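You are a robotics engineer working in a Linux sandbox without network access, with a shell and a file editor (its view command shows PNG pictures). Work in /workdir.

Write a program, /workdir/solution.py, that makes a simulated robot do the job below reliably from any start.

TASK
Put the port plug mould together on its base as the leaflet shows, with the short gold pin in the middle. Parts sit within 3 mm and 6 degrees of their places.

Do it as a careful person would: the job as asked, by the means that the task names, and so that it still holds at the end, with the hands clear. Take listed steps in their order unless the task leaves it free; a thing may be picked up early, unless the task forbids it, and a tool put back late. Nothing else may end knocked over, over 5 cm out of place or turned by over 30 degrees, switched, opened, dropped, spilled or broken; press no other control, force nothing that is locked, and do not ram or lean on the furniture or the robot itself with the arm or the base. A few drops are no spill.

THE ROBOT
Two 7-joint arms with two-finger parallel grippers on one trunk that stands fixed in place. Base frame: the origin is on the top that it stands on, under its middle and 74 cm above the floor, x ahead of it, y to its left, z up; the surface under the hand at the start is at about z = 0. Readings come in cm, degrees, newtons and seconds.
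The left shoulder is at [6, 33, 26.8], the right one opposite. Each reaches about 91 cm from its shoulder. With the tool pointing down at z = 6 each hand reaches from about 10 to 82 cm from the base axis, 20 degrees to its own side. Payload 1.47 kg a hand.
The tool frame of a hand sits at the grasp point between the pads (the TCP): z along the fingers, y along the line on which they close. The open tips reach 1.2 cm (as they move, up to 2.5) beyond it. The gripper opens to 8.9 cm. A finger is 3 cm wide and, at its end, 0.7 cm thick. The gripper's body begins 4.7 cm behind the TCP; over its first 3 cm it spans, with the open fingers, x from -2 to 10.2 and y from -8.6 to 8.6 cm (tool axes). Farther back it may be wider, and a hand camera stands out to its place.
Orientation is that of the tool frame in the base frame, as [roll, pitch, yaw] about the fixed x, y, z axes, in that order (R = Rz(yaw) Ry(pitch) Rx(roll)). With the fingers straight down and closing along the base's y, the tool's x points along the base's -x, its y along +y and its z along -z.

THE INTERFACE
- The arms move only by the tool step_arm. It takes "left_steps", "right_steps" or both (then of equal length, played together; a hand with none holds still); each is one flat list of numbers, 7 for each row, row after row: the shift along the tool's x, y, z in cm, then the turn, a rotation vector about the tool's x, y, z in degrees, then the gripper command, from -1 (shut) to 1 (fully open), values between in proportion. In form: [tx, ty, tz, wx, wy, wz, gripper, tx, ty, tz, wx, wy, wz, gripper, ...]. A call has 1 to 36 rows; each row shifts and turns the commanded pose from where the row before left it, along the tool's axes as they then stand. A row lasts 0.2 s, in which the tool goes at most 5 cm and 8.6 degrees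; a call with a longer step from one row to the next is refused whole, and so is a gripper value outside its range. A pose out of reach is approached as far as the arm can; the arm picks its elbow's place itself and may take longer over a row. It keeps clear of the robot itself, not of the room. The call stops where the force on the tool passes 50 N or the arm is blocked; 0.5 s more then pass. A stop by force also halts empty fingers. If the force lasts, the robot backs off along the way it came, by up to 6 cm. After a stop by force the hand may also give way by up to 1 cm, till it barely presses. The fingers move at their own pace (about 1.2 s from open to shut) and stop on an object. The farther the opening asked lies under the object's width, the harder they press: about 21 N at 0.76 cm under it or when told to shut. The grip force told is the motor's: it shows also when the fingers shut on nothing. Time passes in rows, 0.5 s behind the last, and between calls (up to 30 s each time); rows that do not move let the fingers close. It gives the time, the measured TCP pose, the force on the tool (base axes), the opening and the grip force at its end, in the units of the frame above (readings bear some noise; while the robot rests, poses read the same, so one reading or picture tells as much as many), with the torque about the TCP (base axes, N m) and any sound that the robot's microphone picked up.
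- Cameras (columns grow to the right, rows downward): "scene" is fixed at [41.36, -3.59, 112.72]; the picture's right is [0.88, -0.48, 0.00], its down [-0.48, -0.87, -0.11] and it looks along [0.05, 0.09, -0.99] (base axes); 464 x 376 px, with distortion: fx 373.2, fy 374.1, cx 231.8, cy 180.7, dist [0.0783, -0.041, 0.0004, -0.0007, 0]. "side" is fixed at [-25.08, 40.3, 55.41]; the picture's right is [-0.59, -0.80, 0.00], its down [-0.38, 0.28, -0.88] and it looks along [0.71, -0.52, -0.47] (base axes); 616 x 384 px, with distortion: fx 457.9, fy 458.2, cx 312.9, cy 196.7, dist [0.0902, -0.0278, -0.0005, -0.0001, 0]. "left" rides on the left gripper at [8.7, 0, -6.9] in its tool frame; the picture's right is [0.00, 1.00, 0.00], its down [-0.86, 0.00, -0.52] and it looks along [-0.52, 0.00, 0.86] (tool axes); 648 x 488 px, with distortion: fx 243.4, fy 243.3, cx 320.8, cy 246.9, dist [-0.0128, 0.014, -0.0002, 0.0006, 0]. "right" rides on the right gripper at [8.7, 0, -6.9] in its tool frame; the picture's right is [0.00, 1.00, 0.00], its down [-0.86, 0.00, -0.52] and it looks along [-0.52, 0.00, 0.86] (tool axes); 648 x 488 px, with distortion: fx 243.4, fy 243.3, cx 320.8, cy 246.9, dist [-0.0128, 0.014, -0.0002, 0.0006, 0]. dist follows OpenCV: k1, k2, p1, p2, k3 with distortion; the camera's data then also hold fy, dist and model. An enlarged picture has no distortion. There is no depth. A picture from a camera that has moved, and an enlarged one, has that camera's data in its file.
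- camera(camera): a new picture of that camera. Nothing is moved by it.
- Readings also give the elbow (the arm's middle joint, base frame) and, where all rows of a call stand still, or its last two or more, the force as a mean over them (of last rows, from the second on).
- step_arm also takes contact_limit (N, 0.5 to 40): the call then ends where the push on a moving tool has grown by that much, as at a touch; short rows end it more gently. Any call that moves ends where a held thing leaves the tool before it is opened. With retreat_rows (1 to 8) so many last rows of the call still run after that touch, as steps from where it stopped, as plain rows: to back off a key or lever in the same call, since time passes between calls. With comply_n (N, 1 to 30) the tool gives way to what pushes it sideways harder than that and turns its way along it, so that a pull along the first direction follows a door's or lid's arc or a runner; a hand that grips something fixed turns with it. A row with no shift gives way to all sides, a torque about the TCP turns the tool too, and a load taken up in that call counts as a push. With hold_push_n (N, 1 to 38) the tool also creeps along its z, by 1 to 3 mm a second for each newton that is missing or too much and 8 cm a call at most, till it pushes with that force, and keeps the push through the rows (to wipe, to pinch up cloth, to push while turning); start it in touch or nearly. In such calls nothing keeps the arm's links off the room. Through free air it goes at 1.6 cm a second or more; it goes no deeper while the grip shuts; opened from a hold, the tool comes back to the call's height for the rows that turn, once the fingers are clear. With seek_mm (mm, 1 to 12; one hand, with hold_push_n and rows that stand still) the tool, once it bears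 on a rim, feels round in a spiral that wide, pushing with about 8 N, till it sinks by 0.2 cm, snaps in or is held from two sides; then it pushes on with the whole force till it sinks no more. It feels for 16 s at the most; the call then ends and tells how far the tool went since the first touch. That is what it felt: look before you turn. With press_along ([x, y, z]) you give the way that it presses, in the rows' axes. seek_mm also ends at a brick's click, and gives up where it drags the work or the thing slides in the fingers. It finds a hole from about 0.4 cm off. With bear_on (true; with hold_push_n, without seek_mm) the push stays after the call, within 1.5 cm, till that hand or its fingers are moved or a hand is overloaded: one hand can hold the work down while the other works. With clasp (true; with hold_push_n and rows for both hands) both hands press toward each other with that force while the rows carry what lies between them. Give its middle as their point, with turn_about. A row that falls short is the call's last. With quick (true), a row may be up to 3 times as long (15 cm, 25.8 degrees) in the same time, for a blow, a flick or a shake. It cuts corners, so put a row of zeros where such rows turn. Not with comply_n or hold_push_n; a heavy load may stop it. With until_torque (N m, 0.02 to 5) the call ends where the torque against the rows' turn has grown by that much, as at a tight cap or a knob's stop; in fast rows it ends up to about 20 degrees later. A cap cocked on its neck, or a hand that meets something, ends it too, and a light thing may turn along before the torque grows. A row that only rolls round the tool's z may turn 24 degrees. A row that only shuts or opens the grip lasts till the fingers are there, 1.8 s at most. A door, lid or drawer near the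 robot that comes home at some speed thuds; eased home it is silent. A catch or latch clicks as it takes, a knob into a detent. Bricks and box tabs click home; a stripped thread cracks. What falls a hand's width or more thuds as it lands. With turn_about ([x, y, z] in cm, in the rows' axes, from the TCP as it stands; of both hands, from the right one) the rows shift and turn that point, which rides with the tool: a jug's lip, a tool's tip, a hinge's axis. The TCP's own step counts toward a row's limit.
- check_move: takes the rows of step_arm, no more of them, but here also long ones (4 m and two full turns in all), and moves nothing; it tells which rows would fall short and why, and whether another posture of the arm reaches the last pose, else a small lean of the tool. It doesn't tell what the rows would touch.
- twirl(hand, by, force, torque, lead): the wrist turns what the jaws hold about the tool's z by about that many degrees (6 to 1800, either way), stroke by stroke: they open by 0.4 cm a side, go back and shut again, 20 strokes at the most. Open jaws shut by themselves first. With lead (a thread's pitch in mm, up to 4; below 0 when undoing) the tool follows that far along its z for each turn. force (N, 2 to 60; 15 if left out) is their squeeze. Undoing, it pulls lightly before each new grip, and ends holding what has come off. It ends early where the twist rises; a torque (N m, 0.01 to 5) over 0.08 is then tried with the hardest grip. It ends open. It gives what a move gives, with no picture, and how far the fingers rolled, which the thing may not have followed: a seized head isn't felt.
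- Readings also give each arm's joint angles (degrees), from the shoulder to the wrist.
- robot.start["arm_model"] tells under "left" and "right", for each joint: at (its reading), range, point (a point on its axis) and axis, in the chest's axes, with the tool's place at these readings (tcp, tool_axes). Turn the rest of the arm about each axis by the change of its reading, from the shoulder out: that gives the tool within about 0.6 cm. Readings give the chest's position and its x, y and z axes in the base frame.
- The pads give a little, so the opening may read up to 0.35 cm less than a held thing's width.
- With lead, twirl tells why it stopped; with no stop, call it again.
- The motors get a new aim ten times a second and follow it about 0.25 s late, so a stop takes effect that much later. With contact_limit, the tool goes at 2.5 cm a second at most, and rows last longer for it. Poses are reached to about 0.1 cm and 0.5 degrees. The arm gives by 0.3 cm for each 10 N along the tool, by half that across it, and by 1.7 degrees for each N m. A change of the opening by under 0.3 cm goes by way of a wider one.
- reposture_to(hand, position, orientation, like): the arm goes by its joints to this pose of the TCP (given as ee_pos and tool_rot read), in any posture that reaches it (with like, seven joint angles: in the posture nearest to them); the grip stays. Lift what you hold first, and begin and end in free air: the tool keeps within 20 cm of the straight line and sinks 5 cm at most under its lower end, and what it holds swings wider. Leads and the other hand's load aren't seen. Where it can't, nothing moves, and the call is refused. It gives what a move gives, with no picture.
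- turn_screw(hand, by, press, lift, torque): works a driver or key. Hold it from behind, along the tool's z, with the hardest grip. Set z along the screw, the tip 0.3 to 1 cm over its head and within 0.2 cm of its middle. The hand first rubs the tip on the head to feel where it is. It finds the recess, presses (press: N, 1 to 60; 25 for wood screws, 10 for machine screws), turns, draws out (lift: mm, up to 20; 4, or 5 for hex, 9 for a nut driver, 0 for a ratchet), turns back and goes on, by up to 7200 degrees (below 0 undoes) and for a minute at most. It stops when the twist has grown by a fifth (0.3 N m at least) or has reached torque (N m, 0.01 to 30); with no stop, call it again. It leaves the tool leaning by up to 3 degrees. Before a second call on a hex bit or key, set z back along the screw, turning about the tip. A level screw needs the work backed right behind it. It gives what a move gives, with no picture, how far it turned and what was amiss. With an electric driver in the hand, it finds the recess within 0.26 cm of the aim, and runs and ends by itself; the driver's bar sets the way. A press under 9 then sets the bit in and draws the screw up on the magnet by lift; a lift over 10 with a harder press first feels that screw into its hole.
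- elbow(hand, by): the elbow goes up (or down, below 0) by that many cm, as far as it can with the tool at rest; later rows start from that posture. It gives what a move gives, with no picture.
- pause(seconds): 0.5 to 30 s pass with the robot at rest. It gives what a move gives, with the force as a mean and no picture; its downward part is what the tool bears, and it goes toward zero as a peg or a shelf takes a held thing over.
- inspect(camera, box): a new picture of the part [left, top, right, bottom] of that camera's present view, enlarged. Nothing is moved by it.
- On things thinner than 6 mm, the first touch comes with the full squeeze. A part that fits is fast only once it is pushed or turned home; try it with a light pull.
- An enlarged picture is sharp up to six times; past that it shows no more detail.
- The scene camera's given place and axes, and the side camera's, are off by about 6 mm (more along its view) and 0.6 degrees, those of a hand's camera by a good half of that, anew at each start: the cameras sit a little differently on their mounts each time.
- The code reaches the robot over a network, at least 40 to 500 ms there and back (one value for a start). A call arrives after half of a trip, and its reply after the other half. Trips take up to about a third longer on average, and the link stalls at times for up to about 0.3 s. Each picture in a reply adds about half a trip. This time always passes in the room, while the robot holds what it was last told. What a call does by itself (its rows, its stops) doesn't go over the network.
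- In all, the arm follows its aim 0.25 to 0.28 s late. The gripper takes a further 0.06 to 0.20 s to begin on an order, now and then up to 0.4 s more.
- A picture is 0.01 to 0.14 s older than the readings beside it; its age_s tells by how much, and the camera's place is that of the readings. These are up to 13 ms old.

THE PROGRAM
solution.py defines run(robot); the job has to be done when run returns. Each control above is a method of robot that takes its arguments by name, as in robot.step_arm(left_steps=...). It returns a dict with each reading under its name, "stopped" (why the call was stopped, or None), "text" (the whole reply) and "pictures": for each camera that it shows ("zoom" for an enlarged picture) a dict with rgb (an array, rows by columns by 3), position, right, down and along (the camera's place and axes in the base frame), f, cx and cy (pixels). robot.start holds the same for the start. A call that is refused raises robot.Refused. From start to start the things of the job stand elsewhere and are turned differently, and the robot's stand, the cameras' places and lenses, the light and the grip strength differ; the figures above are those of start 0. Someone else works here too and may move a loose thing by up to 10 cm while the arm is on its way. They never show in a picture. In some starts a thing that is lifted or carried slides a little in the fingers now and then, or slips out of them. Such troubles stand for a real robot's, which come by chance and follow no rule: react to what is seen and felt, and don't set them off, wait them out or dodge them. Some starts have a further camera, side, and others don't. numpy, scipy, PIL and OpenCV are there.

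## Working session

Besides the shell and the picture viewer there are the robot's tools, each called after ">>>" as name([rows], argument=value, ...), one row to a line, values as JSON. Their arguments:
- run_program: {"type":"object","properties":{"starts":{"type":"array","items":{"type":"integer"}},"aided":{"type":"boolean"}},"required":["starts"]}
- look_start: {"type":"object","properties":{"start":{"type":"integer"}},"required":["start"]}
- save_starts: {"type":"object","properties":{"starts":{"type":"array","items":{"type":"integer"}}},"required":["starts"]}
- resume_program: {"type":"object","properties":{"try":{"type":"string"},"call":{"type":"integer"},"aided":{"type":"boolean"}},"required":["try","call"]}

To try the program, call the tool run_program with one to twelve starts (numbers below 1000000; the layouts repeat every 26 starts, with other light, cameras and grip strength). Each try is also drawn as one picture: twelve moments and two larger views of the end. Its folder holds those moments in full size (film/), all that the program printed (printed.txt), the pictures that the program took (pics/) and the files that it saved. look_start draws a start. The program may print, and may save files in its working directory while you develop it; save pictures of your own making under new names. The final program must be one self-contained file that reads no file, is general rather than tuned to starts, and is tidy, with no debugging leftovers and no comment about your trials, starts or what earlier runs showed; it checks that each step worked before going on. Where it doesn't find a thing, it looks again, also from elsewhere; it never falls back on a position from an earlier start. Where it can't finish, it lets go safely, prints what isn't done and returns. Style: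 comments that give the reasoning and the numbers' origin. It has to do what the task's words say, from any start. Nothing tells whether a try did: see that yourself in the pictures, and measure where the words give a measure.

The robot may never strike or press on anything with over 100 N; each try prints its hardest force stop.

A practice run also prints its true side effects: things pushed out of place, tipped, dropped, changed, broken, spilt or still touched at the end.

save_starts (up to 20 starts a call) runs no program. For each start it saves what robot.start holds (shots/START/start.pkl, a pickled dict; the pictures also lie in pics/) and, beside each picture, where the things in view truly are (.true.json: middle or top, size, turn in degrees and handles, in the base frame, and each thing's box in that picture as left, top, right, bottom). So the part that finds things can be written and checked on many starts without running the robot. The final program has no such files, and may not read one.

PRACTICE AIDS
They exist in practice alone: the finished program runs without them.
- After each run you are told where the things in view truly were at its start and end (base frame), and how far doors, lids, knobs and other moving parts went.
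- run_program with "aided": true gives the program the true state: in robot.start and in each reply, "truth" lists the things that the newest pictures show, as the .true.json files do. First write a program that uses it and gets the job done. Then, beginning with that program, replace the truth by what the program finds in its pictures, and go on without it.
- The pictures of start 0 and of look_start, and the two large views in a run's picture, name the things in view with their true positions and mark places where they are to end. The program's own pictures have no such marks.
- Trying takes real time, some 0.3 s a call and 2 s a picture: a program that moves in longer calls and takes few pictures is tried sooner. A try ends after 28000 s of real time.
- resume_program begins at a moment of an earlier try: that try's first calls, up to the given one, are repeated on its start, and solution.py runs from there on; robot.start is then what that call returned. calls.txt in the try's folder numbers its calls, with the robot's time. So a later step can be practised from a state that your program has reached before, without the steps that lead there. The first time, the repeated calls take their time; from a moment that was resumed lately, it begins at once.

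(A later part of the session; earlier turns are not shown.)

```bash
cd /workdir; cat src/25_body.py src/30_vision.py
```

```text
# ---------------------------------------------------------------------------
# The robot's body, measured on pictures of it from the fixed cameras
# ---------------------------------------------------------------------------

HANDS = ("left", "right")
FULL_OPENING = 8.88
WRIST = 24.7    # from the TCP back to the flange's axis crossing
WRIST_REACH = 72.2    # from the shoulder to that crossing, at the most
# Balls that cover the right arm with all joints at 0 (the left is its mirror image):
# the link they ride on (0 is the fixed foot), x, y, z from the shoulder, radius.
ARM_BALLS = np.array([
    (0, 0, 0, -24, 6.3), (0, 0, 0, -19, 5.4), (0, 0, 0, -14, 5.4), (0, 0, 0, -8, 5.4),
    (1, 0, 0, 0, 5.5), (1, 0, -2, 0, 5.5),
    (2, 0, 7.5, 0, 5.5), (2, 0, 7, 5, 5.2), (2, 0, 4, 10, 5), (2, 0, 8, 14, 4.2), (2, 0, 0, 14, 5),
    (3, 0, 0, 20, 5), (3, 2.5, 0, 25, 5), (3, 5.25, 0, 29.3, 5), (3, 5.25, 2, 29.3, 5),
    (4, 5.25, -7, 29.3, 5), (4, 3, -6.5, 34, 5), (4, -2.5, 0, 36, 4.8), (4, -1, -3, 39, 4.5), (4, -2.5, 0, 43, 4.5),
    (5, -2.5, 0, 48, 4.5), (5, -2.5, -3, 52, 4), (5, -2.5, -7, 57, 3.2), (5, -2.5, -7, 63.5, 3.8),
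    (6, -2.5, 0, 63.5, 4.8), (6, -10.1, 0, 63.5, 4.8), (6, -10.1, 0, 69, 4.8)])
# Between the arms stands a mast on a round foot and a bracket; it leans away from the table.
MAST = Shape([(-4, 7.35, -2.65, 2.65, 8.8, 10.9), (-3.7, 3.7, -3.1, 3.1, 4.5, 6.4)],
             rods=[(0, 0, 5.0, 0, 4.5), (0, 0, 2.8, 6.4, 8.8), (-7.3, 0, 3.9, 7.5, 12.3)],
             balls=[(-0.3 - 0.26 * rise, 0, 11 + rise, max(2.1, rise / 9)) for rise in range(0, 76, 2)])


def finger_tips(opening):
    """How far the tips reach beyond the TCP: each finger swings on a 5.5 cm link."""
    return math.sqrt(5.5 ** 2 - (opening / 2 - 0.9) ** 2) - 2.97


@functools.lru_cache(256)
def gripper(opening):
    """The hand's shape in the tool frame."""
    y, tip = opening / 2, finger_tips(opening)
    finger = [(-1.6, 1.6, y, y + 0.7, tip - 4.1, tip),                    # pad
              (-0.9, 0.9, y + 0.7, y + 1.3, tip - 4.1, tip - 0.9),        # its back
              (-1.5, 1.5, y + 0.3, y + 2.1, -4.7, tip - 3.9),             # the linkage, in three steps out to its elbow
              (-1.0, 1.0, y + 0.3, y + 3.3, tip - 8.5, tip - 4.7),
              (-0.7, 0.7, y + 3.3, 5.45 + 0.76 * y, -9.2, tip - 5.5 - 0.1 * y)]
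    mirrored = [(x0, x1, -y1, -y0, z0, z1) for x0, x1, y0, y1, z0, z1 in finger]
    body = [(-2.0, 2.0, -5.1, 5.1, -7.7, -4.7), (-3.0, 3.0, -5.6, 5.6, -10.5, -7.7), (-3.8, 3.8, -5.6, 5.6, -17, -10.5),
            (-5.7, -3.6, -1.7, 1.7, -12.6, -8.2), (3.0, 8.0, -1.2, 1.2, -12.6, -8.4),    # a plug, the camera's strut
            (7.6, 8.6, -1.25, 1.25, -9.6, -7.0), (8.6, 11.0, -1.25, 1.25, -9.6, -6.3)]   # the camera
    return Shape(finger + mirrored + body)


def fingers_and_nose(opening):
    """The part of the hand that its own camera can see."""
    return Shape(gripper(opening).boxes[:11])


class Chain:
    """One arm's kinematics, for many postures at once (n x 7 joint angles)."""

    def __init__(self, start, hand):
        model = start["arm_model"][hand]
        chest = frame(np.array(start["chest axes"], float).T, start["chest position"])
        self.at, self.range = np.array(model["at"], float), np.array(model["range"], float)
        self.points = moved(chest, model["point"])
        self.axes = np.array(model["axis"]) @ chest[:3, :3].T
        self.axes /= length(self.axes)[:, None]
        self.skews = np.array([np.cross(np.eye(3), axis) for axis in self.axes])
        self.rest = chest @ frame(Rotation.from_matrix(np.array(model["tool_axes"]).T).as_matrix(), model["tcp"])
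        self.shoulder, self.side = self.points[0], 1 if hand == "right" else -1
        self.refused = np.zeros((0, 7))    # postures that the controller would not take
        self.link_of, self.radii = ARM_BALLS[:, 0].astype(int), ARM_BALLS[:, 4]
        centres = np.column_stack([ARM_BALLS[:, 1:4] * (1, self.side, 1) + self.shoulder, np.ones(len(ARM_BALLS))])
        self.centres = np.linalg.solve(self.links(np.zeros((1, 7)))[0, self.link_of], centres[..., None])

    def links(self, postures):
        """How the foot and each link have moved from where the model describes them."""
        angles = np.radians(postures - self.at)[..., None, None]
        joints = np.tile(np.eye(4), (len(postures), 8, 1, 1))
        spins = np.eye(3) + np.sin(angles) * self.skews + (1 - np.cos(angles)) * (self.skews @ self.skews)
        joints[:, 1:, :3, :3] = spins
        joints[:, 1:, :3, 3] = self.points - (spins @ self.points[..., None])[..., 0]
        for i in range(2, 8):
            joints[:, i] = joints[:, i - 1] @ joints[:, i]
        return joints

    def refuse(self, *postures):
        self.refused = np.vstack([self.refused, *postures])

    def tools(self, postures):
        return self.links(postures)[:, 7] @ self.rest

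    def balls(self, postures):
        return (self.links(postures)[:, self.link_of] @ self.centres)[..., :3, 0]

    def from_above(self, points):
        """Places round the shoulder's axis as complex numbers, whose angles count as the first joint's do."""
        offsets = points - self.shoulder
        return offsets[..., 0] + 1j * self.side * offsets[..., 1]

    def overhead(self, postures):
        """Which postures have the wrist near the shoulder's axis or behind it. There the controller holds the elbow loosely."""
        wrists = self.from_above(self.balls(postures)[:, self.link_of == 6][:, 0]) * np.exp(-1j * np.radians(postures[:, 0]))
        return (wrists.real < 15) & (np.abs(wrists.imag) < 25)

    def behind_mast(self, postures):
        """From which postures the arm would sweep through the mast if it just swung to the front."""
        points = np.hstack([self.balls(postures), self.tools(postures)[:, None, :3, 3]])
        mast = MAST.balls[np.abs(points[..., 2:] - MAST.balls[:, 2]).argmin(-1), :3]
        points, mast = self.from_above(points), self.from_above(mast)
        return ((np.angle(points) > np.angle(mast)) & (np.abs(points) > np.abs(mast) - 8)).any(1)

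    def solve(self, goals, postures, swivel=True):
        """Postures near the given ones that reach the goals, and which of them do.

        Without swivel the third joint stays as given, which settles the elbow's place.
        """
        postures = np.array(postures, float)
        busy = np.arange(len(postures))
        # Stay 8 degrees off the joints' ends, where the controller swings the elbow about.
        low, high = self.range[:, 0] + 8, self.range[:, 1] - 8
        for _ in range(40):
            links = self.links(postures[busy])
            tools = links[:, 7] @ self.rest
            # A radian weighs as much as 30 cm, about the hand's length.
            errors = np.hstack([goals[busy, :3, 3] - tools[:, :3, 3],
                                30 * np.radians(twist(goals[busy, :3, :3] @ tools[:, :3, :3].transpose(0, 2, 1)))])
            open_ = length(errors) > 0.02
            busy, links, tools, errors = busy[open_], links[open_, :7], tools[open_], errors[open_]
            if not len(busy):
                break
            axes = (links[..., :3, :3] @ self.axes[..., None])[..., 0]
            points = (links[..., :3, :3] @ self.points[..., None])[..., 0] + links[..., :3, 3]
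            effect = np.concatenate([cross(axes, tools[:, None, :3, 3] - points), 30 * axes], 2)
            effect[:, 2] *= swivel
            steps = (effect @ np.linalg.solve(effect.transpose(0, 2, 1) @ effect + np.eye(6), errors[..., None]))[..., 0]
            steps /= np.maximum(1, np.abs(steps).max(1, keepdims=True) / 0.4)
            postures[busy] = np.clip(postures[busy] + np.degrees(steps), low, high)
        return postures, ~np.isin(np.arange(len(postures)), busy)

    def guesses(self, goals, swivel):
        """Elbow-up postures that face the goals, to start solving from."""
        wrists = goals[:, :3, 3] - WRIST * goals[:, :3, 2] - self.shoulder
        facing = np.degrees(np.arctan2(wrists[:, 1], wrists[:, 0]))
        # The last joint reads 0 with the camera on the hand's far side; the tool's y tells its heading.
        heading = np.degrees(np.arctan2(goals[:, 0, 1], -goals[:, 1, 1]))
        out = length(wrists[:, :2])
        postures = np.zeros((len(goals), 7))
        postures[:, 0] = facing * self.side - swivel
        postures[:, 1] = np.interp(out, (10, 40, 70), (-45, 0, 60))
        postures[:, 2] = swivel
        postures[:, 3] = np.interp(out, (10, 40, 70), (165, 125, 50))
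        postures[:, 5] = 60
        postures[:, 6] = wrapped(facing - heading) * self.side
        return postures


# ---------------------------------------------------------------------------
# Seeing: colour says where a thing may be, its edges say exactly where it is
# ---------------------------------------------------------------------------

class View:
    """One picture as that of an ideal pinhole camera, with what stood in its way."""

    def __init__(self, picture, mount, blockers, wood=None, told=None):
        given = frame(Rotation.from_matrix(np.column_stack(
            [picture["right"], picture["down"], picture["along"]])).as_matrix(), picture["position"])
        self.told = given if told is None else told
        self.pose = self.told @ mount    # the mount is how the camera really sits, off its told pose
        self.blockers = list(blockers)
        self.f = float(picture["f"])
        # The given centre counts from a pixel's corner, OpenCV from its middle.
        self.centre = np.array([picture["cx"], picture["cy"]], float) - 0.5
        self.rgb = np.ascontiguousarray(picture["rgb"])
        self.size = np.array(self.rgb.shape[1::-1])
        if np.any(picture.get("dist", 0)):
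            real, ideal = (np.array([[self.f, 0, self.centre[0]], [0, fy, self.centre[1]], [0, 0, 1]])
                           for fy in (picture.get("fy", self.f), self.f))
            maps = cv2.initUndistortRectifyMap(real, np.array(picture["dist"], float), None, ideal,
                                               tuple(int(n) for n in self.size), cv2.CV_32FC1)
            self.rgb = cv2.remap(self.rgb, *maps, cv2.INTER_CUBIC, borderMode=cv2.BORDER_REPLICATE)
        self._wood, self._slopes, self._colours, self._covered = wood, {}, None, None

    @property
    def eye(self):
        return self.pose[:3, 3]

    def project(self, points):
        """Pixels of the points, and which of them fall inside the picture."""
        local = (points - self.eye) @ self.pose[:3, :3]
        pixels = self.f * local[..., :2] / np.maximum(local[..., 2:], 1e-3) + self.centre
        return pixels, (local[..., 2] > 1) & (pixels > 2).all(-1) & (pixels < self.size - 3).all(-1)

    def zoom_at(self, point):
        """Pixels for each cm at that point."""
        return self.f / max((point - self.eye) @ self.pose[:3, 2], 1)

    def flow(self, points):
        """How each point's pixel moves with the point: n x 2 x 3."""
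        local = (points - self.eye) @ self.pose[:3, :3]
        axes = self.pose[:3, :3].T
        return (axes[:2] - (local[:, :2] / local[:, 2:])[..., None] * axes[2]) * (self.f / local[:, 2, None, None])

    def sees(self, points, others=()):
        seen = self.project(points)[1]
        # The robot's outline is known to some mm only, the measured things' exactly.
        for things, grow in ((self.blockers, 0.1), (others, -0.02)):
            for thing in things:
                seen[seen] = ~thing.hides(points[seen], self.eye, grow)
        return seen

    def slopes(self, blur=0.8):
        """Gradients of the three colours; the root evens out dark and bright parts."""
        if blur not in self._slopes:
            image = cv2.GaussianBlur(np.sqrt(self.rgb.astype(np.float32) + 8) * 20, (0, 0), blur)
            self._slopes[blur] = [cv2.Sobel(image, cv2.CV_32F, *way, scale=blur / 6.4) for way in ((1, 0), (0, 1))]
        return self._slopes[blur]

    def tints(self):
        """log(R/G), log(B/G) and log brightness of each pixel."""
        image = cv2.GaussianBlur(self.rgb.astype(np.float32), (0, 0), 0.7) + 5
        red, green, blue = cv2.split(np.log(image))
        return cv2.merge([red - green, blue - green, np.log(image.mean(2))])

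    @property
    def wood(self):
        """The table's tint in this picture: it stands for the camera's cast and exposure."""
        if self._wood is None or len(self._wood) < 3:
            tints = self.tints()[::4, ::4].reshape(-1, 3)
            tints = tints[tints[:, 2] > np.median(tints[:, 2]) - 0.5]
            if self._wood is None:
                # Whatever the cast, the table is the warmest of the large surfaces, and fills over a sixth of a first picture.
                warmth = tints[:, :2] @ WOOD
                self._wood = np.median(tints[(warmth >= np.quantile(warmth, 0.86)) & (warmth <= np.quantile(warmth, 0.92)), :2], 0)
            near = length(tints[:, :2] - self._wood) < 0.07
            self._wood = np.median(tints[near], 0) if near.mean() > 0.02 else np.append(self._wood, np.median(tints[:, 2]))
        return self._wood

    def colours(self):
        """Each pixel's place in COLOURS."""
        if self._colours is None:
            tints = self.tints() - self.wood.astype(np.float32)
            nearest = np.full(tints.shape[:2], np.inf, np.float32)
            self._colours = np.zeros(tints.shape[:2], np.uint8)
            for index, samples in enumerate(COLOURS.values()):
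                for red, blue, bright in samples:
                    # Light changes brightness much more than tint, so brightness counts little.
                    gap = (tints[..., 0] - red) ** 2 + (tints[..., 1] - blue) ** 2 + 0.03 * (tints[..., 2] - bright) ** 2
                    self._colours[gap < nearest] = index
                    nearest = np.minimum(nearest, gap)
        return self._colours

    def behind(self, things):
        """The pixels at which these things hide the table's plane; one ray tells for each square of 6."""
        rows, columns = (np.arange(2.5, n + 3, 6) for n in self.size[::-1])
        rays = np.insert((grid(rows, columns)[:, ::-1] - self.centre) / self.f, 2, 1, axis=1) @ self.pose[:3, :3].T
        ends = self.eye + rays * (self.eye[2] / np.maximum(-rays[:, 2:], 0.2))
        hidden = np.zeros(len(ends), bool)
        for thing in things:
            hidden[~hidden] = thing.hides(ends[~hidden], self.eye, 0.2)
        return hidden.reshape(len(rows), -1).repeat(6, 0).repeat(6, 1)[:self.size[1], :self.size[0]]

    def covered(self):
        """The pixels at which the robot or the leaflet is in the way."""
        if self._covered is None:
            self._covered = self.behind(self.blockers)
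        return self._covered

    def coloured(self, points, names):
        """1 where a point shows one of these colours, 0 where another, NaN where it's unseen."""
        pixels, inside = self.project(points)
        x, y = np.moveaxis(np.clip(np.rint(pixels), 0, self.size - 1).astype(int), -1, 0)
        wanted = np.array([name in names for name in COLOURS], np.float32)
        return np.where(inside & ~self.covered()[y, x], wanted[self.colours()[y, x]], np.float32(np.nan))


def outline(thing, view, others=()):
    """The thing's edge points that the view sees: places, pixels and normals in the picture."""
    eye = moved(inverse(thing.pose), view.eye)
    local, along = thing.shape.edges(eye)
    points, along = moved(thing.pose, local), along @ thing.pose[:3, :3].T
    keep = ~thing.shape.hides(local, eye, -0.02) & (points[:, 2] > 0.15)
    # An edge along the table or the base is blurred by its contact shadow, so it is left out.
    if thing.pose[2, 3] < 2 and lean_of(thing.pose) < 45:
        keep &= local[:, 2] > 0.02
    keep[keep] = view.sees(points[keep], others)
    points, along = points[keep], along[keep]
    way = np.einsum("nij,nj->ni", view.flow(points), along)
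    keep = length(way) > 0.15 * view.zoom_at(thing.pose[:3, 3])
    return points[keep], view.project(points[keep])[0], (way[:, ::-1] * (-1, 1))[keep] / length(way[keep])[:, None]


def nearest_edges(view, pixels, normals, reach):
    """How far along each normal the best edge lies (in pixels), and whether there is one."""
    steps = np.arange(-math.ceil(reach) - 1, math.ceil(reach) + 1.1, 0.5)
    x, y = (pixels[:, :, None] + normals[:, :, None] * steps).astype(np.float32).transpose(1, 0, 2)
    gx, gy = (cv2.remap(slope, x, y, cv2.INTER_CUBIC) for slope in view.slopes())
    nx, ny = normals[:, None, :1], normals[:, None, 1:]
    across, along = length(gx * nx + gy * ny), length(gy * nx - gx * ny)
    before, here, after = across[:, :-2], across[:, 1:-1], across[:, 2:]
    # Grain makes slopes of up to about 2.5; a true edge is steeper and runs the right way.
    peak = (here >= before) & (here > after) & (here > 1.7 * along[:, 1:-1]) & (here > 2.5)
    best = (peak * np.sqrt(here) * np.exp(-1.4 * (steps[1:-1] / reach) ** 2)).argmax(1)
    pick = np.arange(len(pixels)), best
    before, here, after = before[pick], here[pick], after[pick]
    return steps[1:-1][best] + 0.25 * (before - after) / np.minimum(before - 2 * here + after, -1e-6), peak[pick]


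def freedom(xy=0.0, z=0.0, lean=0.0, yaw=0.0):
    """How far (cm, degrees) a fit may take a pose from the expected one; 0 holds it."""
    return np.maximum([xy, xy, z, math.radians(lean), math.radians(lean), math.radians(yaw)], 1e-6)


class Fit:
    """A pose found by its edges, and the share of the visible edges that bear it out."""

    def __init__(self, pose, share=0.0, count=0):
        self.pose, self.share, self.count = pose, share, count

    @property
    def evidence(self):
        """How many more of the edge points bear it out than don't."""
        return (2 * self.share - 1) * self.count


def fit(thing, views, loose, others=(), reach=0.3, about=None, mount=None):
    """Draws the thing's edges onto those in the views, searching ever more narrowly.

    loose counts along and about the axes of the pose about (else level ones at the thing's foot).
    With a mount, the views' camera mount is fitted too, and changed in place.
    """
    now = Thing(thing.shape, thing.pose)
    about = shift(*thing.pose[:3, 3]) if about is None else about
    pivot, axes = about[:3, 3], about[:3, :3]
    stiff = 1 / np.concatenate([loose, MOUNT_ERROR if mount is not None else np.full(6, 1e-6)]) ** 2
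    total = np.zeros(12)
    for narrowing in (1, 1, 0.5, 0.25, 0.12, 0.06, 0.06):
        rows, gaps, widths, count = [], [], [], 0
        for view in views:
            points, pixels, normals = outline(now, view, others)
            if len(points):
                # Bevels make the shapes uncertain by some 0.3 mm, however close the view.
                width = np.clip(max(reach * narrowing, 0.06) * view.zoom_at(pivot), 2, 30)
                gap, found = nearest_edges(view, pixels, normals, width)
                pull = np.einsum("ni,nij->nj", normals, view.flow(points))
                rows.append(np.hstack([pull @ axes, cross(points - pivot, pull) @ axes, -pull @ view.pose[:3, :3],
                                       -cross(points - view.eye, pull) @ view.pose[:3, :3]])[found])
                gaps.append(gap[found])
                widths.append(np.full(found.sum(), width / 4))
                count += len(points)
        if sum(map(len, gaps)) < 6:
            return Fit(now.pose)
        rows, gaps, widths = np.vstack(rows), np.concatenate(gaps), np.concatenate(widths)
        step = np.zeros(12)
        for _ in range(5):
            # Neighbouring points err together, so each counts as if it were 5 widths uncertain.
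            weighted = rows.T / (widths ** 2 + (gaps - rows @ step) ** 2) / 25
            step = np.linalg.solve(weighted @ rows + np.diag(stiff), weighted @ gaps - stiff * total)
        total += step
        now.pose = nudged(now.pose, np.append(axes @ step[:3], axes @ step[3:6]), pivot)
        if mount is not None:
            mount[:] = mount @ nudged(np.eye(4), step[6:], np.zeros(3))
            for view in views:
                view.pose = view.told @ mount
    return Fit(now.pose, np.sum(np.abs(gaps - rows @ step) < 2.4 * widths) / count, count)


def fit_held(part, view, tool, others=()):
    """Where a held part is: most likely as it was, or else slid down between the pads and perhaps swung.

    One picture tells little of how far off a small part is, so the fit must not shift it along the pads.
    """
    along, across = cross(tool[:3, 1], np.array([0, 0, 1.0])), tool[:3, 1]
    pads = frame(Rotation.from_matrix(np.column_stack([along, across, cross(along, across)])).as_matrix(),
                 moved(tool, (0, 0, finger_tips(part.kind.width) - part.kind.bite / 2)))
    still = fit(part, [view], np.array([0.03, 0.06, 0.06, 0.01, 0.025, 0.012]), others, 0.2, pads)
    if still.share > 0.9:
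        return still
    slid = max((fit(Thing(part.shape, pads @ shift(z=-drop) @ turn("y", swing) @ inverse(pads) @ part.pose),
                    [view], np.array([0.04, 0.06, 0.2, 0.01, 0.06, 0.012]), others, 0.2, pads)
                for drop in (0, 0.3, 0.6, 0.9, 1.2) for swing in ((0,) if still.share > 0.7 else (0, -6, 6, -12, 12))),
               key=lambda found: found.share)
    # The best of so many fits is better by chance alone, the more so the fewer points there are.
    return slid if slid.share > max(still.share + max(0.12, 1.6 / math.sqrt(slid.count + 1)), 0.55) else still


def snap(shape, poses, view, radius, others=()):
    """Slides each pose over a level disc and gives the few that lie best on the view's edges."""
    zoom = view.zoom_at(poses[0][:3, 3])
    size = length(shape.corners()[:, :2]).max()
    blur = next((b for b in (0.8, 1.6, 3.2) if b > zoom * min(radius, size) / 16), 6.4)
    gx, gy = view.slopes(blur)
    step = max(1.5 * blur / zoom, radius / 24)
    slides = grid(*[np.arange(-(radius // step), radius // step + 1) * step] * 2)
    slides = slides[length(slides) <= radius]
    scores = np.zeros((len(poses), len(slides)))
    for i, pose in enumerate(poses):
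        points, pixels, normals = (a[::1 + len(a) // 150] for a in outline(Thing(shape, pose), view, others))
        if len(points) < 8:
            continue
        at = pixels[:, :, None] + view.flow(points)[:, :, :2] @ slides.T
        x, y = at.astype(np.float32).transpose(1, 0, 2)
        dx, dy = cv2.remap(gx, x, y, cv2.INTER_LINEAR), cv2.remap(gy, x, y, cv2.INTER_LINEAR)
        nx, ny = normals.T.astype(np.float32)[:, :, None, None]
        across, along = ((dx * nx + dy * ny) ** 2).sum(2), ((dy * nx - dx * ny) ** 2).sum(2)
        # Any clear edge counts about 1, so that one glaring edge can't outvote the rest.
        scores[i] = ((across - along) / (across + along + 60)).sum(0) / (len(points) + 10)
    best, floor = [], max(0.7 * scores.max(), 0)
    while len(best) < 3 and scores.max() > floor:
        i, j = np.unravel_index(scores.argmax(), scores.shape)
        best.append(shift(*slides[j]) @ poses[i])
        scores[:, length(slides - slides[j]) < 2.5 * step] = 0
    return best or [poses[len(poses) // 2]]


def spots(kind, view, low, high, most):
    """The standing poses between low and high where the view shows a patch of the kind's colours and size."""
    corners = kind.shape.corners()
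    # Seen aslant, a patch is centred on the part's middle. The base's is that of its plate alone.
    top = BASE.shape.boxes[0, 2, 1] if kind is BASE else kind.height / 2
    cell = 0.25 if kind.radius < 3 else 0.5
    xs, ys = (np.arange(a, b, cell) for a, b in zip(low, high))
    patch = view.coloured(grid(xs, ys, [top]), kind.colours).reshape(len(xs), len(ys))
    half = int((length(corners[:, :2]).max() + 1.5) / cell)
    best, best_yaw = np.zeros(patch.shape, np.float32), np.zeros(patch.shape)
    for yaw in [0] if kind.round else range(0, 180, 15):
        inside = np.zeros((2 * half + 1,) * 2, np.uint8)
        hull = cv2.convexHull(np.rint(moved(turn("z", yaw), corners)[:, 1::-1] / cell + half).astype(np.int32))
        cv2.fillConvexPoly(inside, hull, 1)
        around = cv2.dilate(inside, np.ones((5, 5), np.uint8)) - inside
        # What is unseen counts a little against the patch, so a half hidden thing still shows.
        score = (cv2.filter2D(np.nan_to_num(patch, nan=0.3), -1, inside / inside.sum())
                 - 0.8 * cv2.filter2D(np.nan_to_num(patch, nan=0.4), -1, around / around.sum()))
        best_yaw[score > best] = yaw
        best = np.maximum(best, score)
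    found = []
    while len(found) < most and best.max() > 0.2:
        i, j = np.unravel_index(best.argmax(), best.shape)
        found.append(flat(xs[i], ys[j], best_yaw[i, j]))
        cv2.circle(best, (int(j), int(i)), int(max(1.5, kind.radius / 2) / cell), 0, -1)
    return found


def settle(kind, pose, view, others=(), radius=2.0, swing=15):
    """From a rough pose on the table to a fitted one."""
    turns = [0] if kind.round else spaced(0, swing, 30 / max(kind.radius, 4))
    turns = np.union1d(turns, np.negative(turns))
    poses = [nudged(pose, np.radians([0, 0, 0, 0, 0, a]), moved(pose, kind.middle)) for a in turns]
    # Far out, the arm's readings err by up to 2 mm in height. The larger a thing, the better its size tells that.
    loose = freedom(xy=0.5, z=0.03 * kind.radius, yaw=5 * (len(poses) > 1))
    fits = [fit(Thing(kind.shape, pose), [view], loose, others, min(0.3, radius / 2))
            for pose in snap(kind.shape, poses, view, radius, others)]
    return max(fits, key=lambda found: found.share * found.count / (found.count + 20))


def way_up(part, views, others):
    """The part as it is, or upside down in the same place if the views say so. A plate's two faces differ in their bores."""
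    if not part.kind.round and not part.kind.flips:
        poses = part.pose, part.pose @ shift(z=part.kind.height) @ turn("x", 180)
        kept, flipped = (fit(Thing(part.shape, pose), views, freedom(xy=0.05, yaw=0.5), others, 0.15) for pose in poses)
        log('WAY UP', part.kind.name, part.rest, round(kept.evidence), round(flipped.evidence), kept.count, flipped.count)
        # A bore's rim has 32 points.
        if flipped.evidence > kept.evidence + 12:
            return Part(part.kind, part.kind.squared(poses[1]), part.foot)
    return part


def fit_mount(pose, views, mount, others):
    """Fits the base, from about this pose, together with the mount of the camera that took the views."""
    # An offset camera shows the base elsewhere in each view. Those places tell the offset well enough
    # that the edges are then not drawn to the wrong side of a pillar.
    rows, gaps = [], []
    for view in views:
        place = settle(BASE, pose, view, others, radius=1.5, swing=3).pose[:3, 3]
        flow = view.flow(place[None] + (0, 0, 4))[0]
        rows.append(np.hstack([flow[:, :2], -flow @ view.pose[:3, :2]]))
        gaps.append(flow @ place)
    x, y, *offset = np.linalg.lstsq(np.vstack(rows), np.concatenate(gaps), rcond=None)[0]
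    mount[:] = mount @ shift(*offset)
    for view in views:
        view.pose = view.told @ mount
    found = Fit(flat(x, y, yaw_of(pose)))
    for reach in (0.5, 0.2):
        found = fit(Thing(BASE.shape, found.pose), views, freedom(xy=1, z=0.05, yaw=2), others, reach, mount=mount)
    return found


def colour_share(part, view, others=()):
    """How much of what the view shows of the part has its colours (NaN if it shows none of it)."""
    eye = moved(inverse(part.pose), view.eye)
    local = part.shape.skin()
    # Tops show the colour best; but a pin has none to speak of, and the insert's mirrors the lamps.
    if not part.rest and part.kind not in (GOLD_PIN, STEEL_PIN, INSERT):
        local = local[local[:, 2] > part.kind.height - 0.3]
    local = local[~part.shape.hides(local, eye, -0.02)] * (0.8, 0.8, 1)
    points = moved(part.pose, local)
    shown = view.coloured(points[view.sees(points, others)], part.kind.colours)
    shown = shown[~np.isnan(shown)]
    return shown.mean() if len(shown) > 2 else math.nan


def find_leaflet(base, views):
    """The front edge of the leaflet, which faces a long side of the base; None if it isn't seen."""
    board = moved(LEAFLET_STANCE, np.vstack([grid(spaced(-20, 20, 5), [1.2], [0]),
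                                             grid([-20, -10, 0, 10, 20], [4, 8, 12, 16, 22, 28], [0])]))
    table = np.vstack([grid(spaced(-20, 20, 5), [-1.2], [0]),
                       moved(LEAFLET_STANCE, grid([-22.2, 22.2], [0.5, 2, 4, 6, 9, 12], [0]))])
    poses = np.array([base @ turn("z", side) @ flat(*place) for side in (0, 180)
                      for place in grid(spaced(-27, 27, 1.5), spaced(18, 32, 1), spaced(-12, 12, 3))])
    # Each point votes: the table's wood should show round the board, and not on it.
    votes = 0
    for view, (points, sign) in itertools.product(views, ((table, 1), (board, -1))):
        placed = points @ poses[:, :3, :3].transpose(0, 2, 1) + poses[:, None, :3, 3]
        votes += sign * np.nansum(view.coloured(placed, ("wood",)) - 0.5, 1)
    rough = poses[votes.argmax()] @ LEAFLET_STANCE
    found = fit(Thing(LEAFLET, rough), views, freedom(xy=1, yaw=3), reach=1.5)
    return found.pose @ inverse(LEAFLET_STANCE) if votes.max() > 15 and found.count > 40 else None
```

```bash
cd /workdir; cat src/35_hunt.py src/50_rig.py
```

```text
# ---------------------------------------------------------------------------
# Finding a part that has fallen, and may rest in any way, in pictures from several sides
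# ---------------------------------------------------------------------------

EDGE_WAYS = 8    # edges are told apart by their direction, in so many steps over half a turn


def evenly(points, count, weights=None):
    weights = np.cumsum(np.ones(len(points)) if weights is None else weights)
    return points[np.searchsorted(weights, (np.arange(count) + 0.5) / count * weights[-1])]


@functools.cache
def aspects(kind):
    """How a kind looks from 200 sides. Gives the sides, and for each one points about the part's middle:
    36 on its edges, the same a little along those edges, 12 within its outline and 16 just outside it.
    """
    index = np.arange(200) + 0.5
    up = 1 - index / 100
    # The golden angle spreads them evenly over the sphere.
    sides = np.column_stack([np.sqrt(1 - up ** 2) * np.cos(2.4 * index), np.sqrt(1 - up ** 2) * np.sin(2.4 * index), up])
    shape, middle = kind.shape, kind.middle
    skin = np.random.default_rng(0).permutation(shape.skin()) - middle
    halo, points = skin * (1 + 0.45 / np.abs(skin).max(0)), []
    for eye in middle + 30 * sides:
        places, along = shape.edges(eye)
        spans = np.minimum(length(places - np.roll(places, 1, 0)), 0.5) * ~shape.hides(places, eye, -0.02)
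        edges = evenly(np.hstack([places - middle, along]), 36, spans)
        clear = ~shape.hides(eye + 2 * (middle + halo - eye), eye, 0.12)
        points.append(np.vstack([edges[:, :3], edges[:, :3] + 0.1 * edges[:, 3:], evenly(skin, 12) * 0.8, evenly(halo, 16, clear)]))
    return sides.astype(np.float32), np.array(points, np.float32)


class Traces:
    """What one view shows that the known things don't account for. What lies behind the masks is left out."""

    def __init__(self, view, known, masks=()):
        self.view, self.covers = view, []
        gx, gy = view.slopes()
        steepest = (gx ** 2 + gy ** 2).argmax(2)[..., None]
        gx, gy = (np.take_along_axis(slope, steepest, 2)[..., 0] for slope in (gx, gy))
        edges = cv2.Canny((10 * gx).astype(np.int16), (10 * gy).astype(np.int16), 25, 45, L2gradient=True) > 0
        ways = self._way(-gy, gx)
        accounted = np.zeros((EDGE_WAYS, *edges.shape), np.uint8)
        for thing in known:
            _, pixels, normals = outline(thing, view, [other for other in known if other is not thing])
            along = normals[:, ::-1] * (-1, 1) * 0.25 * view.zoom_at(thing.pose[:3, 3])
            for pixel, step, way in zip(pixels, along, self._way(*along.T)):
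                for near in (way - 1, way, way + 1):
                    cv2.line(accounted[near % EDGE_WAYS], *np.rint([pixel - step, pixel + step]).astype(int).tolist(), 1, 4)
            self.covers.append((thing.kind, self._cover(thing)))
        edges &= ~np.take_along_axis(accounted, ways[None], 0)[0].astype(bool)
        # For each direction, how many pixels away the nearest such edge is.
        self.gaps = np.array([cv2.distanceTransform((~(edges & (np.abs(wrapped(ways - way, EDGE_WAYS)) <= 1))).astype(np.uint8),
                                                    cv2.DIST_L2, 3) for way in range(EDGE_WAYS)])
        self.blind = view.covered() | view.behind(masks)

    @staticmethod
    def _way(dx, dy):
        return np.rint(np.arctan2(dy, dx) * (EDGE_WAYS / np.pi)).astype(int) % EDGE_WAYS

    def _cover(self, thing):
        """The pixels that a thing's solids take up."""
        cover, shape = np.zeros(self.view.rgb.shape[:2], np.uint8), thing.shape
        for corners in np.split(shape.corners(), np.cumsum([8] * len(shape.boxes) + [24] * len(shape.rods))[:-1]):
            pixels = np.clip(self.view.project(moved(thing.pose, corners))[0], -1e4, 1e4)
            cv2.fillConvexPoly(cover, cv2.convexHull(np.rint(pixels).astype(np.int32)), 1)
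        return cv2.dilate(cover, np.ones((3, 3), np.uint8)) > 0

    def patches(self, kind):
        """How much each pixel speaks for a part of this kind if it is within its outline, and against it if just outside.

        It has to have the kind's colours, and says less where a known thing may be the cause.
        """
        patches = np.array([[name in kind.colours] * 2 for name in COLOURS], np.float32)[self.view.colours()]
        for other, cover in self.covers:
            if set(other.colours) & set(kind.colours) or {other.colours[0], kind.colours[0]} <= set(METAL):
                patches[cover] = np.minimum(patches[cover], (0.5, 0.1))
        patches[self.blind] = 0.3, 0.1
        return patches

    def rate(self, kind, patches, turns, middles, slack):
        """How well the view agrees with each pose, up to 2: for edges within the slack (cm), and for a patch of colour."""
        view, (sides, points) = self.view, aspects(kind)
        points = points[(np.einsum("nij,ni->nj", turns, view.eye - middles).astype(np.float32) @ sides.T).argmax(1)]
        axes = view.pose[:3, :3]
        local = points @ (axes.T @ turns).transpose(0, 2, 1).astype(np.float32) + ((middles - view.eye) @ axes).astype(np.float32)[:, None]
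        zooms = view.f / np.maximum(local[..., 2], 1)
        x, y = (local[..., i] * zooms + np.float32(view.centre[i]) for i in (0, 1))
        ways = self._way(x[:, 36:72] - x[:, :36], y[:, 36:72] - y[:, :36])
        inside = (x > 0) & (y > 0) & (x < view.size[0] - 1) & (y < view.size[1] - 1)
        x, y = (x * inside + 0.5).astype(int), (y * inside + 0.5).astype(int)
        near = np.maximum(1 - self.gaps[ways, y[:, :36], x[:, :36]] / (slack * zooms[:, :36]), 0)
        near = np.where(inside[:, :36] & ~self.blind[y[:, :36], x[:, :36]], near, 0.3)
        colour = np.where(inside[:, 72:, None], patches[y[:, 72:], x[:, 72:]], (0.3, 0.1))
        return near.mean(1) + colour[:, :12, 0].mean(1) - colour[:, 12:, 1].mean(1)


def hunt(kind, traces, floors, chance):
    """The few poses of a part that agree best with the traces, with their ratings. floors are points that it may rest on."""
    patches = [trace.patches(kind) for trace in traces]

    def rate(turns, middles, slack):
        return np.mean([trace.rate(kind, patch, turns, middles, slack) for trace, patch in zip(traces, patches)], 0)

    def jolted(turns, radians):
        return Rotation.from_rotvec(chance.normal(size=(len(turns), 3)) * radians).as_matrix() @ turns

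    # Random guesses first: in one of the ways that it can rest, and every other one leaning on something.
    size, guesses = kind.size, []
    for _ in range(12):
        rests = np.array(kind.rests)[chance.integers(len(kind.rests), size=3000)]
        leaning = chance.integers(2, size=(3000, 1))
        turns = jolted(Rotation.from_euler("z", chance.uniform(0, 7, (3000, 1))).as_matrix() @ rests[:, :3, :3], 0.25 * leaning)
        middles = floors[chance.integers(len(floors), size=3000)]
        middles[:, 2] -= (turns[:, 2] @ (kind.shape.corners() - kind.middle).T).min(1)
        rating = rate(turns, middles, 0.4 + 0.1 * size)
        guesses += [(turns[i], middles[i]) for i in np.argsort(-rating)[:16]]
    # Then each of the best is bettered by trial, in ever smaller steps, while the poorer ones drop out.
    turns, middles = map(np.array, zip(*guesses))
    for scale in 0.8 ** np.arange(14):
        count, step = len(turns), (0.2 + 0.08 * size) * scale
        moves = np.tile(np.linspace(0, 1.4, 16), count)[:, None]
        turns = jolted(np.repeat(turns, 16, 0), 1.5 * step / size * moves)
        middles = np.repeat(middles, 16, 0) + chance.normal(size=(16 * count, 3)) * step * moves
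        rating = rate(turns, middles, 0.15 + step).reshape(count, 16)
        kept = np.argsort(-rating.max(1))[:max(int(0.85 * count), 30)]
        best = 16 * kept + rating[kept].argmax(1)
        turns, middles, rating = turns[best], middles[best], rating.ravel()[best]
    found = []
    for turned, middle, rated in zip(turns, middles, rating):
        pose = frame(turned, middle) @ shift(*-kind.middle)
        if len(found) < 4 and all(length((pose - other)[:3, 3]) > 0.5 or pose[:3, 2] @ other[:3, 2] < 0.95 for other, _ in found):
            found.append((pose, rated))
    return found


def floors_among(known, places, reach):
    """The level places, on the table and raised to the tops of the known things within reach of them."""
    floors = [places]
    for thing in known:
        for top in (BASE_TOP, PILLAR_TOP) if thing.kind is BASE else (thing.heights().max(),):
            floors.append(places[thing.distance(places + (0, 0, top)) < reach] + (0, 0, top))
    return np.vstack(floors)


def best_guess(kind, views, known, point, reach, chance):
    """The likeliest part of this kind within reach of the point, and its merit: true ones have 1.2 to 2, false ones less."""
    traces, guesses = [Traces(view, known) for view in views], []
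    places = point * (1, 1, 0) + grid(spaced(-reach, reach, 0.3), spaced(-reach, reach, 0.3), [0])
    for rough, _ in hunt(kind, traces, floors_among(known, places, 0.9 * kind.radius), chance):
        middle = moved(rough, kind.middle)
        # A part looks much the same end for end, so both ways are fitted.
        for pose in (rough, rough @ shift(z=kind.height) @ turn("x", 180)):
            found = fit(Thing(kind.shape, pose), views, freedom(0.3, 0.3, 5, 5), known, about=shift(*middle))
            part = Part(kind, kind.squared(found.pose))
            part.foot = max(part.heights().min(), 0)
            guesses.append((found.share, part))
            # Most parts rest squarely on something, so such a pose counts for more.
            rest = kind.rests[part.rest]
            pose = flat(*part.middle[:2], yaw_of(part.pose @ inverse(rest))) @ rest
            foot = part.middle[2] - moved(rest, kind.middle)[2]
            for floor in floors_among(known, part.middle[None] * (1, 1, 0), 0.2)[:, 2]:
                if part.slant < 20 and abs(floor - foot) < 0.5:
                    found = fit(Thing(kind.shape, shift(z=floor) @ pose), views, freedom(xy=0.3, yaw=5), known, about=shift(*middle))
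                    guesses.append((found.share + 0.15, Part(kind, found.pose, floor)))
    turns, middles = np.array([part.pose[:3, :3] for _, part in guesses]), np.array([part.middle for _, part in guesses])
    ratings = np.mean([trace.rate(kind, trace.patches(kind), turns, middles, 0.25) for trace in traces], 0)
    taken = [thing.middle for thing in known if thing.kind is kind]
    merits = [(share + rating / 2) * all(length(part.middle - other) > 0.7 for other in taken)
              for (share, part), rating in zip(guesses, ratings)]
    return way_up(guesses[np.argmax(merits)][1], views, known), max(merits)


# ---------------------------------------------------------------------------
# The robot's controls, in terms of poses
# ---------------------------------------------------------------------------

class Setback(Exception):
    """A step didn't work out; the job takes a fresh look and tries it again."""


class Stuck(Exception):
    """There is nothing more to try."""


class Rig:
    def __init__(self, robot):
        self.robot, self.now = robot, robot.start
        self.chains = {hand: Chain(robot.start, hand) for hand in HANDS}
        self.aims = {hand: self.tool(hand) for hand in HANDS}
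        self.samples = dict.fromkeys(HANDS, 1)    # how many readings the aim is known from
        self.rested = robot.start    # the last reply that came from a pause
        self.openings = dict.fromkeys(HANDS, FULL_OPENING)
        self.screens = [Thing(MAST)]    # fixed things that stand in the cameras' way
        self.mounts = {camera: np.eye(4) for camera in robot.start["pictures"]}
        self.first = {camera: View(picture, np.eye(4), self._blockers(camera))
                      for camera, picture in robot.start["pictures"].items()}
        self.lenses = {hand: inverse(self.tool(hand)) @ self.first[hand].told for hand in HANDS}

    def tool(self, hand):
        return frame(Rotation.from_euler("xyz", self.now[hand + "_tool_rot"], degrees=True).as_matrix(),
                     self.now[hand + "_ee_pos"])

    def posture(self, hand):
        return np.array(self.now[hand + "_joint angles"], float)

    def width(self, hand):
        return float(np.clip(self.now[hand + "_gripper_width"], 0, FULL_OPENING))

    def body(self, hand, shape=gripper):
        """The arm and its hand as things."""
        chain = self.chains[hand]
        balls = np.column_stack([chain.balls(self.posture(hand)[None])[0], chain.radii])
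        return [Thing(Shape(balls=balls)), Thing(shape(self.width(hand)), self.tool(hand))]

    def _blockers(self, camera):
        return self.screens + [thing for hand in HANDS
                               for thing in self.body(hand, fingers_and_nose if hand == camera else gripper)]

    def look(self, camera, points=None):
        """A new picture: the whole view, or one enlarged round these points (None if they are out of sight)."""
        first = self.first[camera]
        if self.now is not self.rested:
            self.rest()
        # A picture's own data put a hand's camera up to 1.5 mm from where the readings do. The arm is
        # commanded by the readings, so those are what count.
        told = self.tool(camera) @ self.lenses[camera] if camera in HANDS else first.told
        if points is None:
            picture = self.robot.camera(camera=camera)["pictures"][camera]
        else:
            local = moved(inverse(told @ self.mounts[camera]), points)
            pixels = first.f * local[:, :2] / np.maximum(local[:, 2:], 1) + first.centre
            if not ((local[:, 2] > 1) & (pixels > 0).all(1) & (pixels < first.size).all(1)).any():
                return None
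            low, high = np.clip([pixels.min(0), pixels.max(0)], 0, first.size)
            # Pictures are sharp up to six times.
            size = first.size * np.clip(((high - low + 12) / first.size).max(), 1 / 6, 0.98)
            corner = np.clip((low + high - size) / 2, 0, first.size - size)
            box = [int(n) for n in (*corner, *(corner + size))]
            picture = self.robot.inspect(camera=camera, box=box)["pictures"]["zoom"]
        return View(picture, self.mounts[camera], self._blockers(camera), first.wood[:2], told)

    def look_at(self, camera, *things, border=1.0):
        corners = np.vstack([moved(thing.pose, thing.shape.corners()) for thing in things])
        return self.look(camera, (corners[:, None] + grid([-border, border], [-border, border], [0])).reshape(-1, 3))

    def rest(self):
        """Lets the arm settle, and takes new readings."""
        self.now = self.rested = self.robot.pause(seconds=0.5)

    def felt(self, hand):
        """The force on the resting hand, as a mean over half a second."""
        self.rest()
        return np.array(self.now[hand + "_force"], float)

    def rows(self, hand, poses, **options):
        """Takes the aim through these poses, one to a row. Gives why the arm stopped, or None."""
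        command = 2 * self.openings[hand] / FULL_OPENING - 1
        for at in range(0, len(poses), 36):
            way, numbers = [self.aims[hand], *poses[at:at + 36]], []
            for before, after in zip(way, way[1:]):
                step = inverse(before) @ after
                numbers += [*step[:3, 3], *twist(step), command]
            self.now = self.robot.step_arm(**{hand + "_steps": [float(n) for n in numbers]}, **options)
            tool, stop = self.tool(hand), self.now["stopped"]
            short = length(way[-1][:3, 3] - tool[:3, 3]) > 0.6
            if "on the row's line" in self.now["text"]:
                # After a touch the aim stays on the way, as far along as the tool got.
                fine = [a + (b - a) * share for a, b in zip(way, way[1:]) for share in np.linspace(0, 1, 21)]
                nearest = min(fine, key=lambda pose: length(pose[:3, 3] - tool[:3, 3]))
                self.aims[hand] = frame(Rotation.from_matrix(nearest[:3, :3]).as_matrix(), nearest[:3, 3])
            elif stop or short or set(options) - {"contact_limit"}:
                self.aims[hand], self.samples[hand] = tool, 0
            else:
                self.aims[hand] = way[-1]
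            if stop or short:
                return stop or "the hand fell short"
        return None

    def line(self, hand, goal, pace=2.5, **options):
        """Moves straight to the goal, at about pace cm a row; a fast move sets off and ends gently."""
        start = self.aims[hand]
        way = np.append(goal[:3, 3] - start[:3, 3], np.radians(twist(goal @ inverse(start))))
        count = math.ceil(max(length(way[:3]) / pace, math.degrees(length(way[3:])) / 6, 1))
        steps = [0.3, 0.6] + [1] * (count - 1) + [0.6, 0.3] if count > 1 and pace > 1 else [1] * count
        shares = np.cumsum(steps) / np.sum(steps)
        return self.rows(hand, [nudged(start, way * share, start[:3, 3]) for share in shares], **options)

    def sample(self, hand):
        """Learns from the free hand's pose where its aim is.

        The joints go in steps, which put the hand some 0.5 mm off its aim at random; so one reading counts only in part.
        """
        self.samples[hand] = min(self.samples[hand] + 1, 5)
        tool, aim = self.tool(hand), self.aims[hand]
        error = np.append((tool - aim)[:3, 3], np.radians(twist(tool @ inverse(aim))))
        self.aims[hand] = nudged(aim, error / self.samples[hand], aim[:3, 3])

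    def open(self, hand, opening):
        """Opens or shuts the fingers; a row that does only that lasts till they are there."""
        self.openings[hand] = min(opening, FULL_OPENING)
        self.rows(hand, [self.aims[hand]])

    def swing(self, hand, goal, pieces=1):
        """A straight joint move, cut into pieces that reposture_to takes as they are. Gives why it stopped, or None."""
        chain, start = self.chains[hand], self.posture(hand)
        for count in range(pieces, pieces + 8):
            places = chain.tools(np.linspace(start, goal, 8 * count + 1))[:, :3, 3]
            arcs = [places[8 * i:8 * i + 9] for i in range(count)]
            # It picks another way if the tool would stray 20 cm from the line or sink 5 cm under its lower end.
            if all(length(arc - np.linspace(arc[0], arc[-1], 9)).max() < 12
                   and arc[:, 2].min() > arc[::8, 2].min() - 3 for arc in arcs):
                break
        for posture in np.linspace(start, goal, count + 1)[1:]:
            tool = chain.tools(posture[None])[0]
            try:
                self.now = self.robot.reposture_to(
                    hand=hand, position=tool[:3, 3].tolist(), like=posture.tolist(),
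                    orientation=Rotation.from_matrix(tool[:3, :3]).as_euler("xyz", degrees=True).tolist())
            except self.robot.Refused as refusal:
                if count < 8:
                    return self.swing(hand, goal, min(3 * count, 8))
                chain.refuse(posture)
                return str(refusal)
            if self.now["stopped"]:
                self.aims[hand], self.samples[hand] = self.tool(hand), 0
                return self.now["stopped"]
            self.aims[hand], self.samples[hand] = tool, 3
            if length(np.subtract(*chain.balls(np.array([posture, self.posture(hand)]))))[chain.link_of > 2].max() > 5:
                return f"the {hand} arm has taken another posture"
        return None
```

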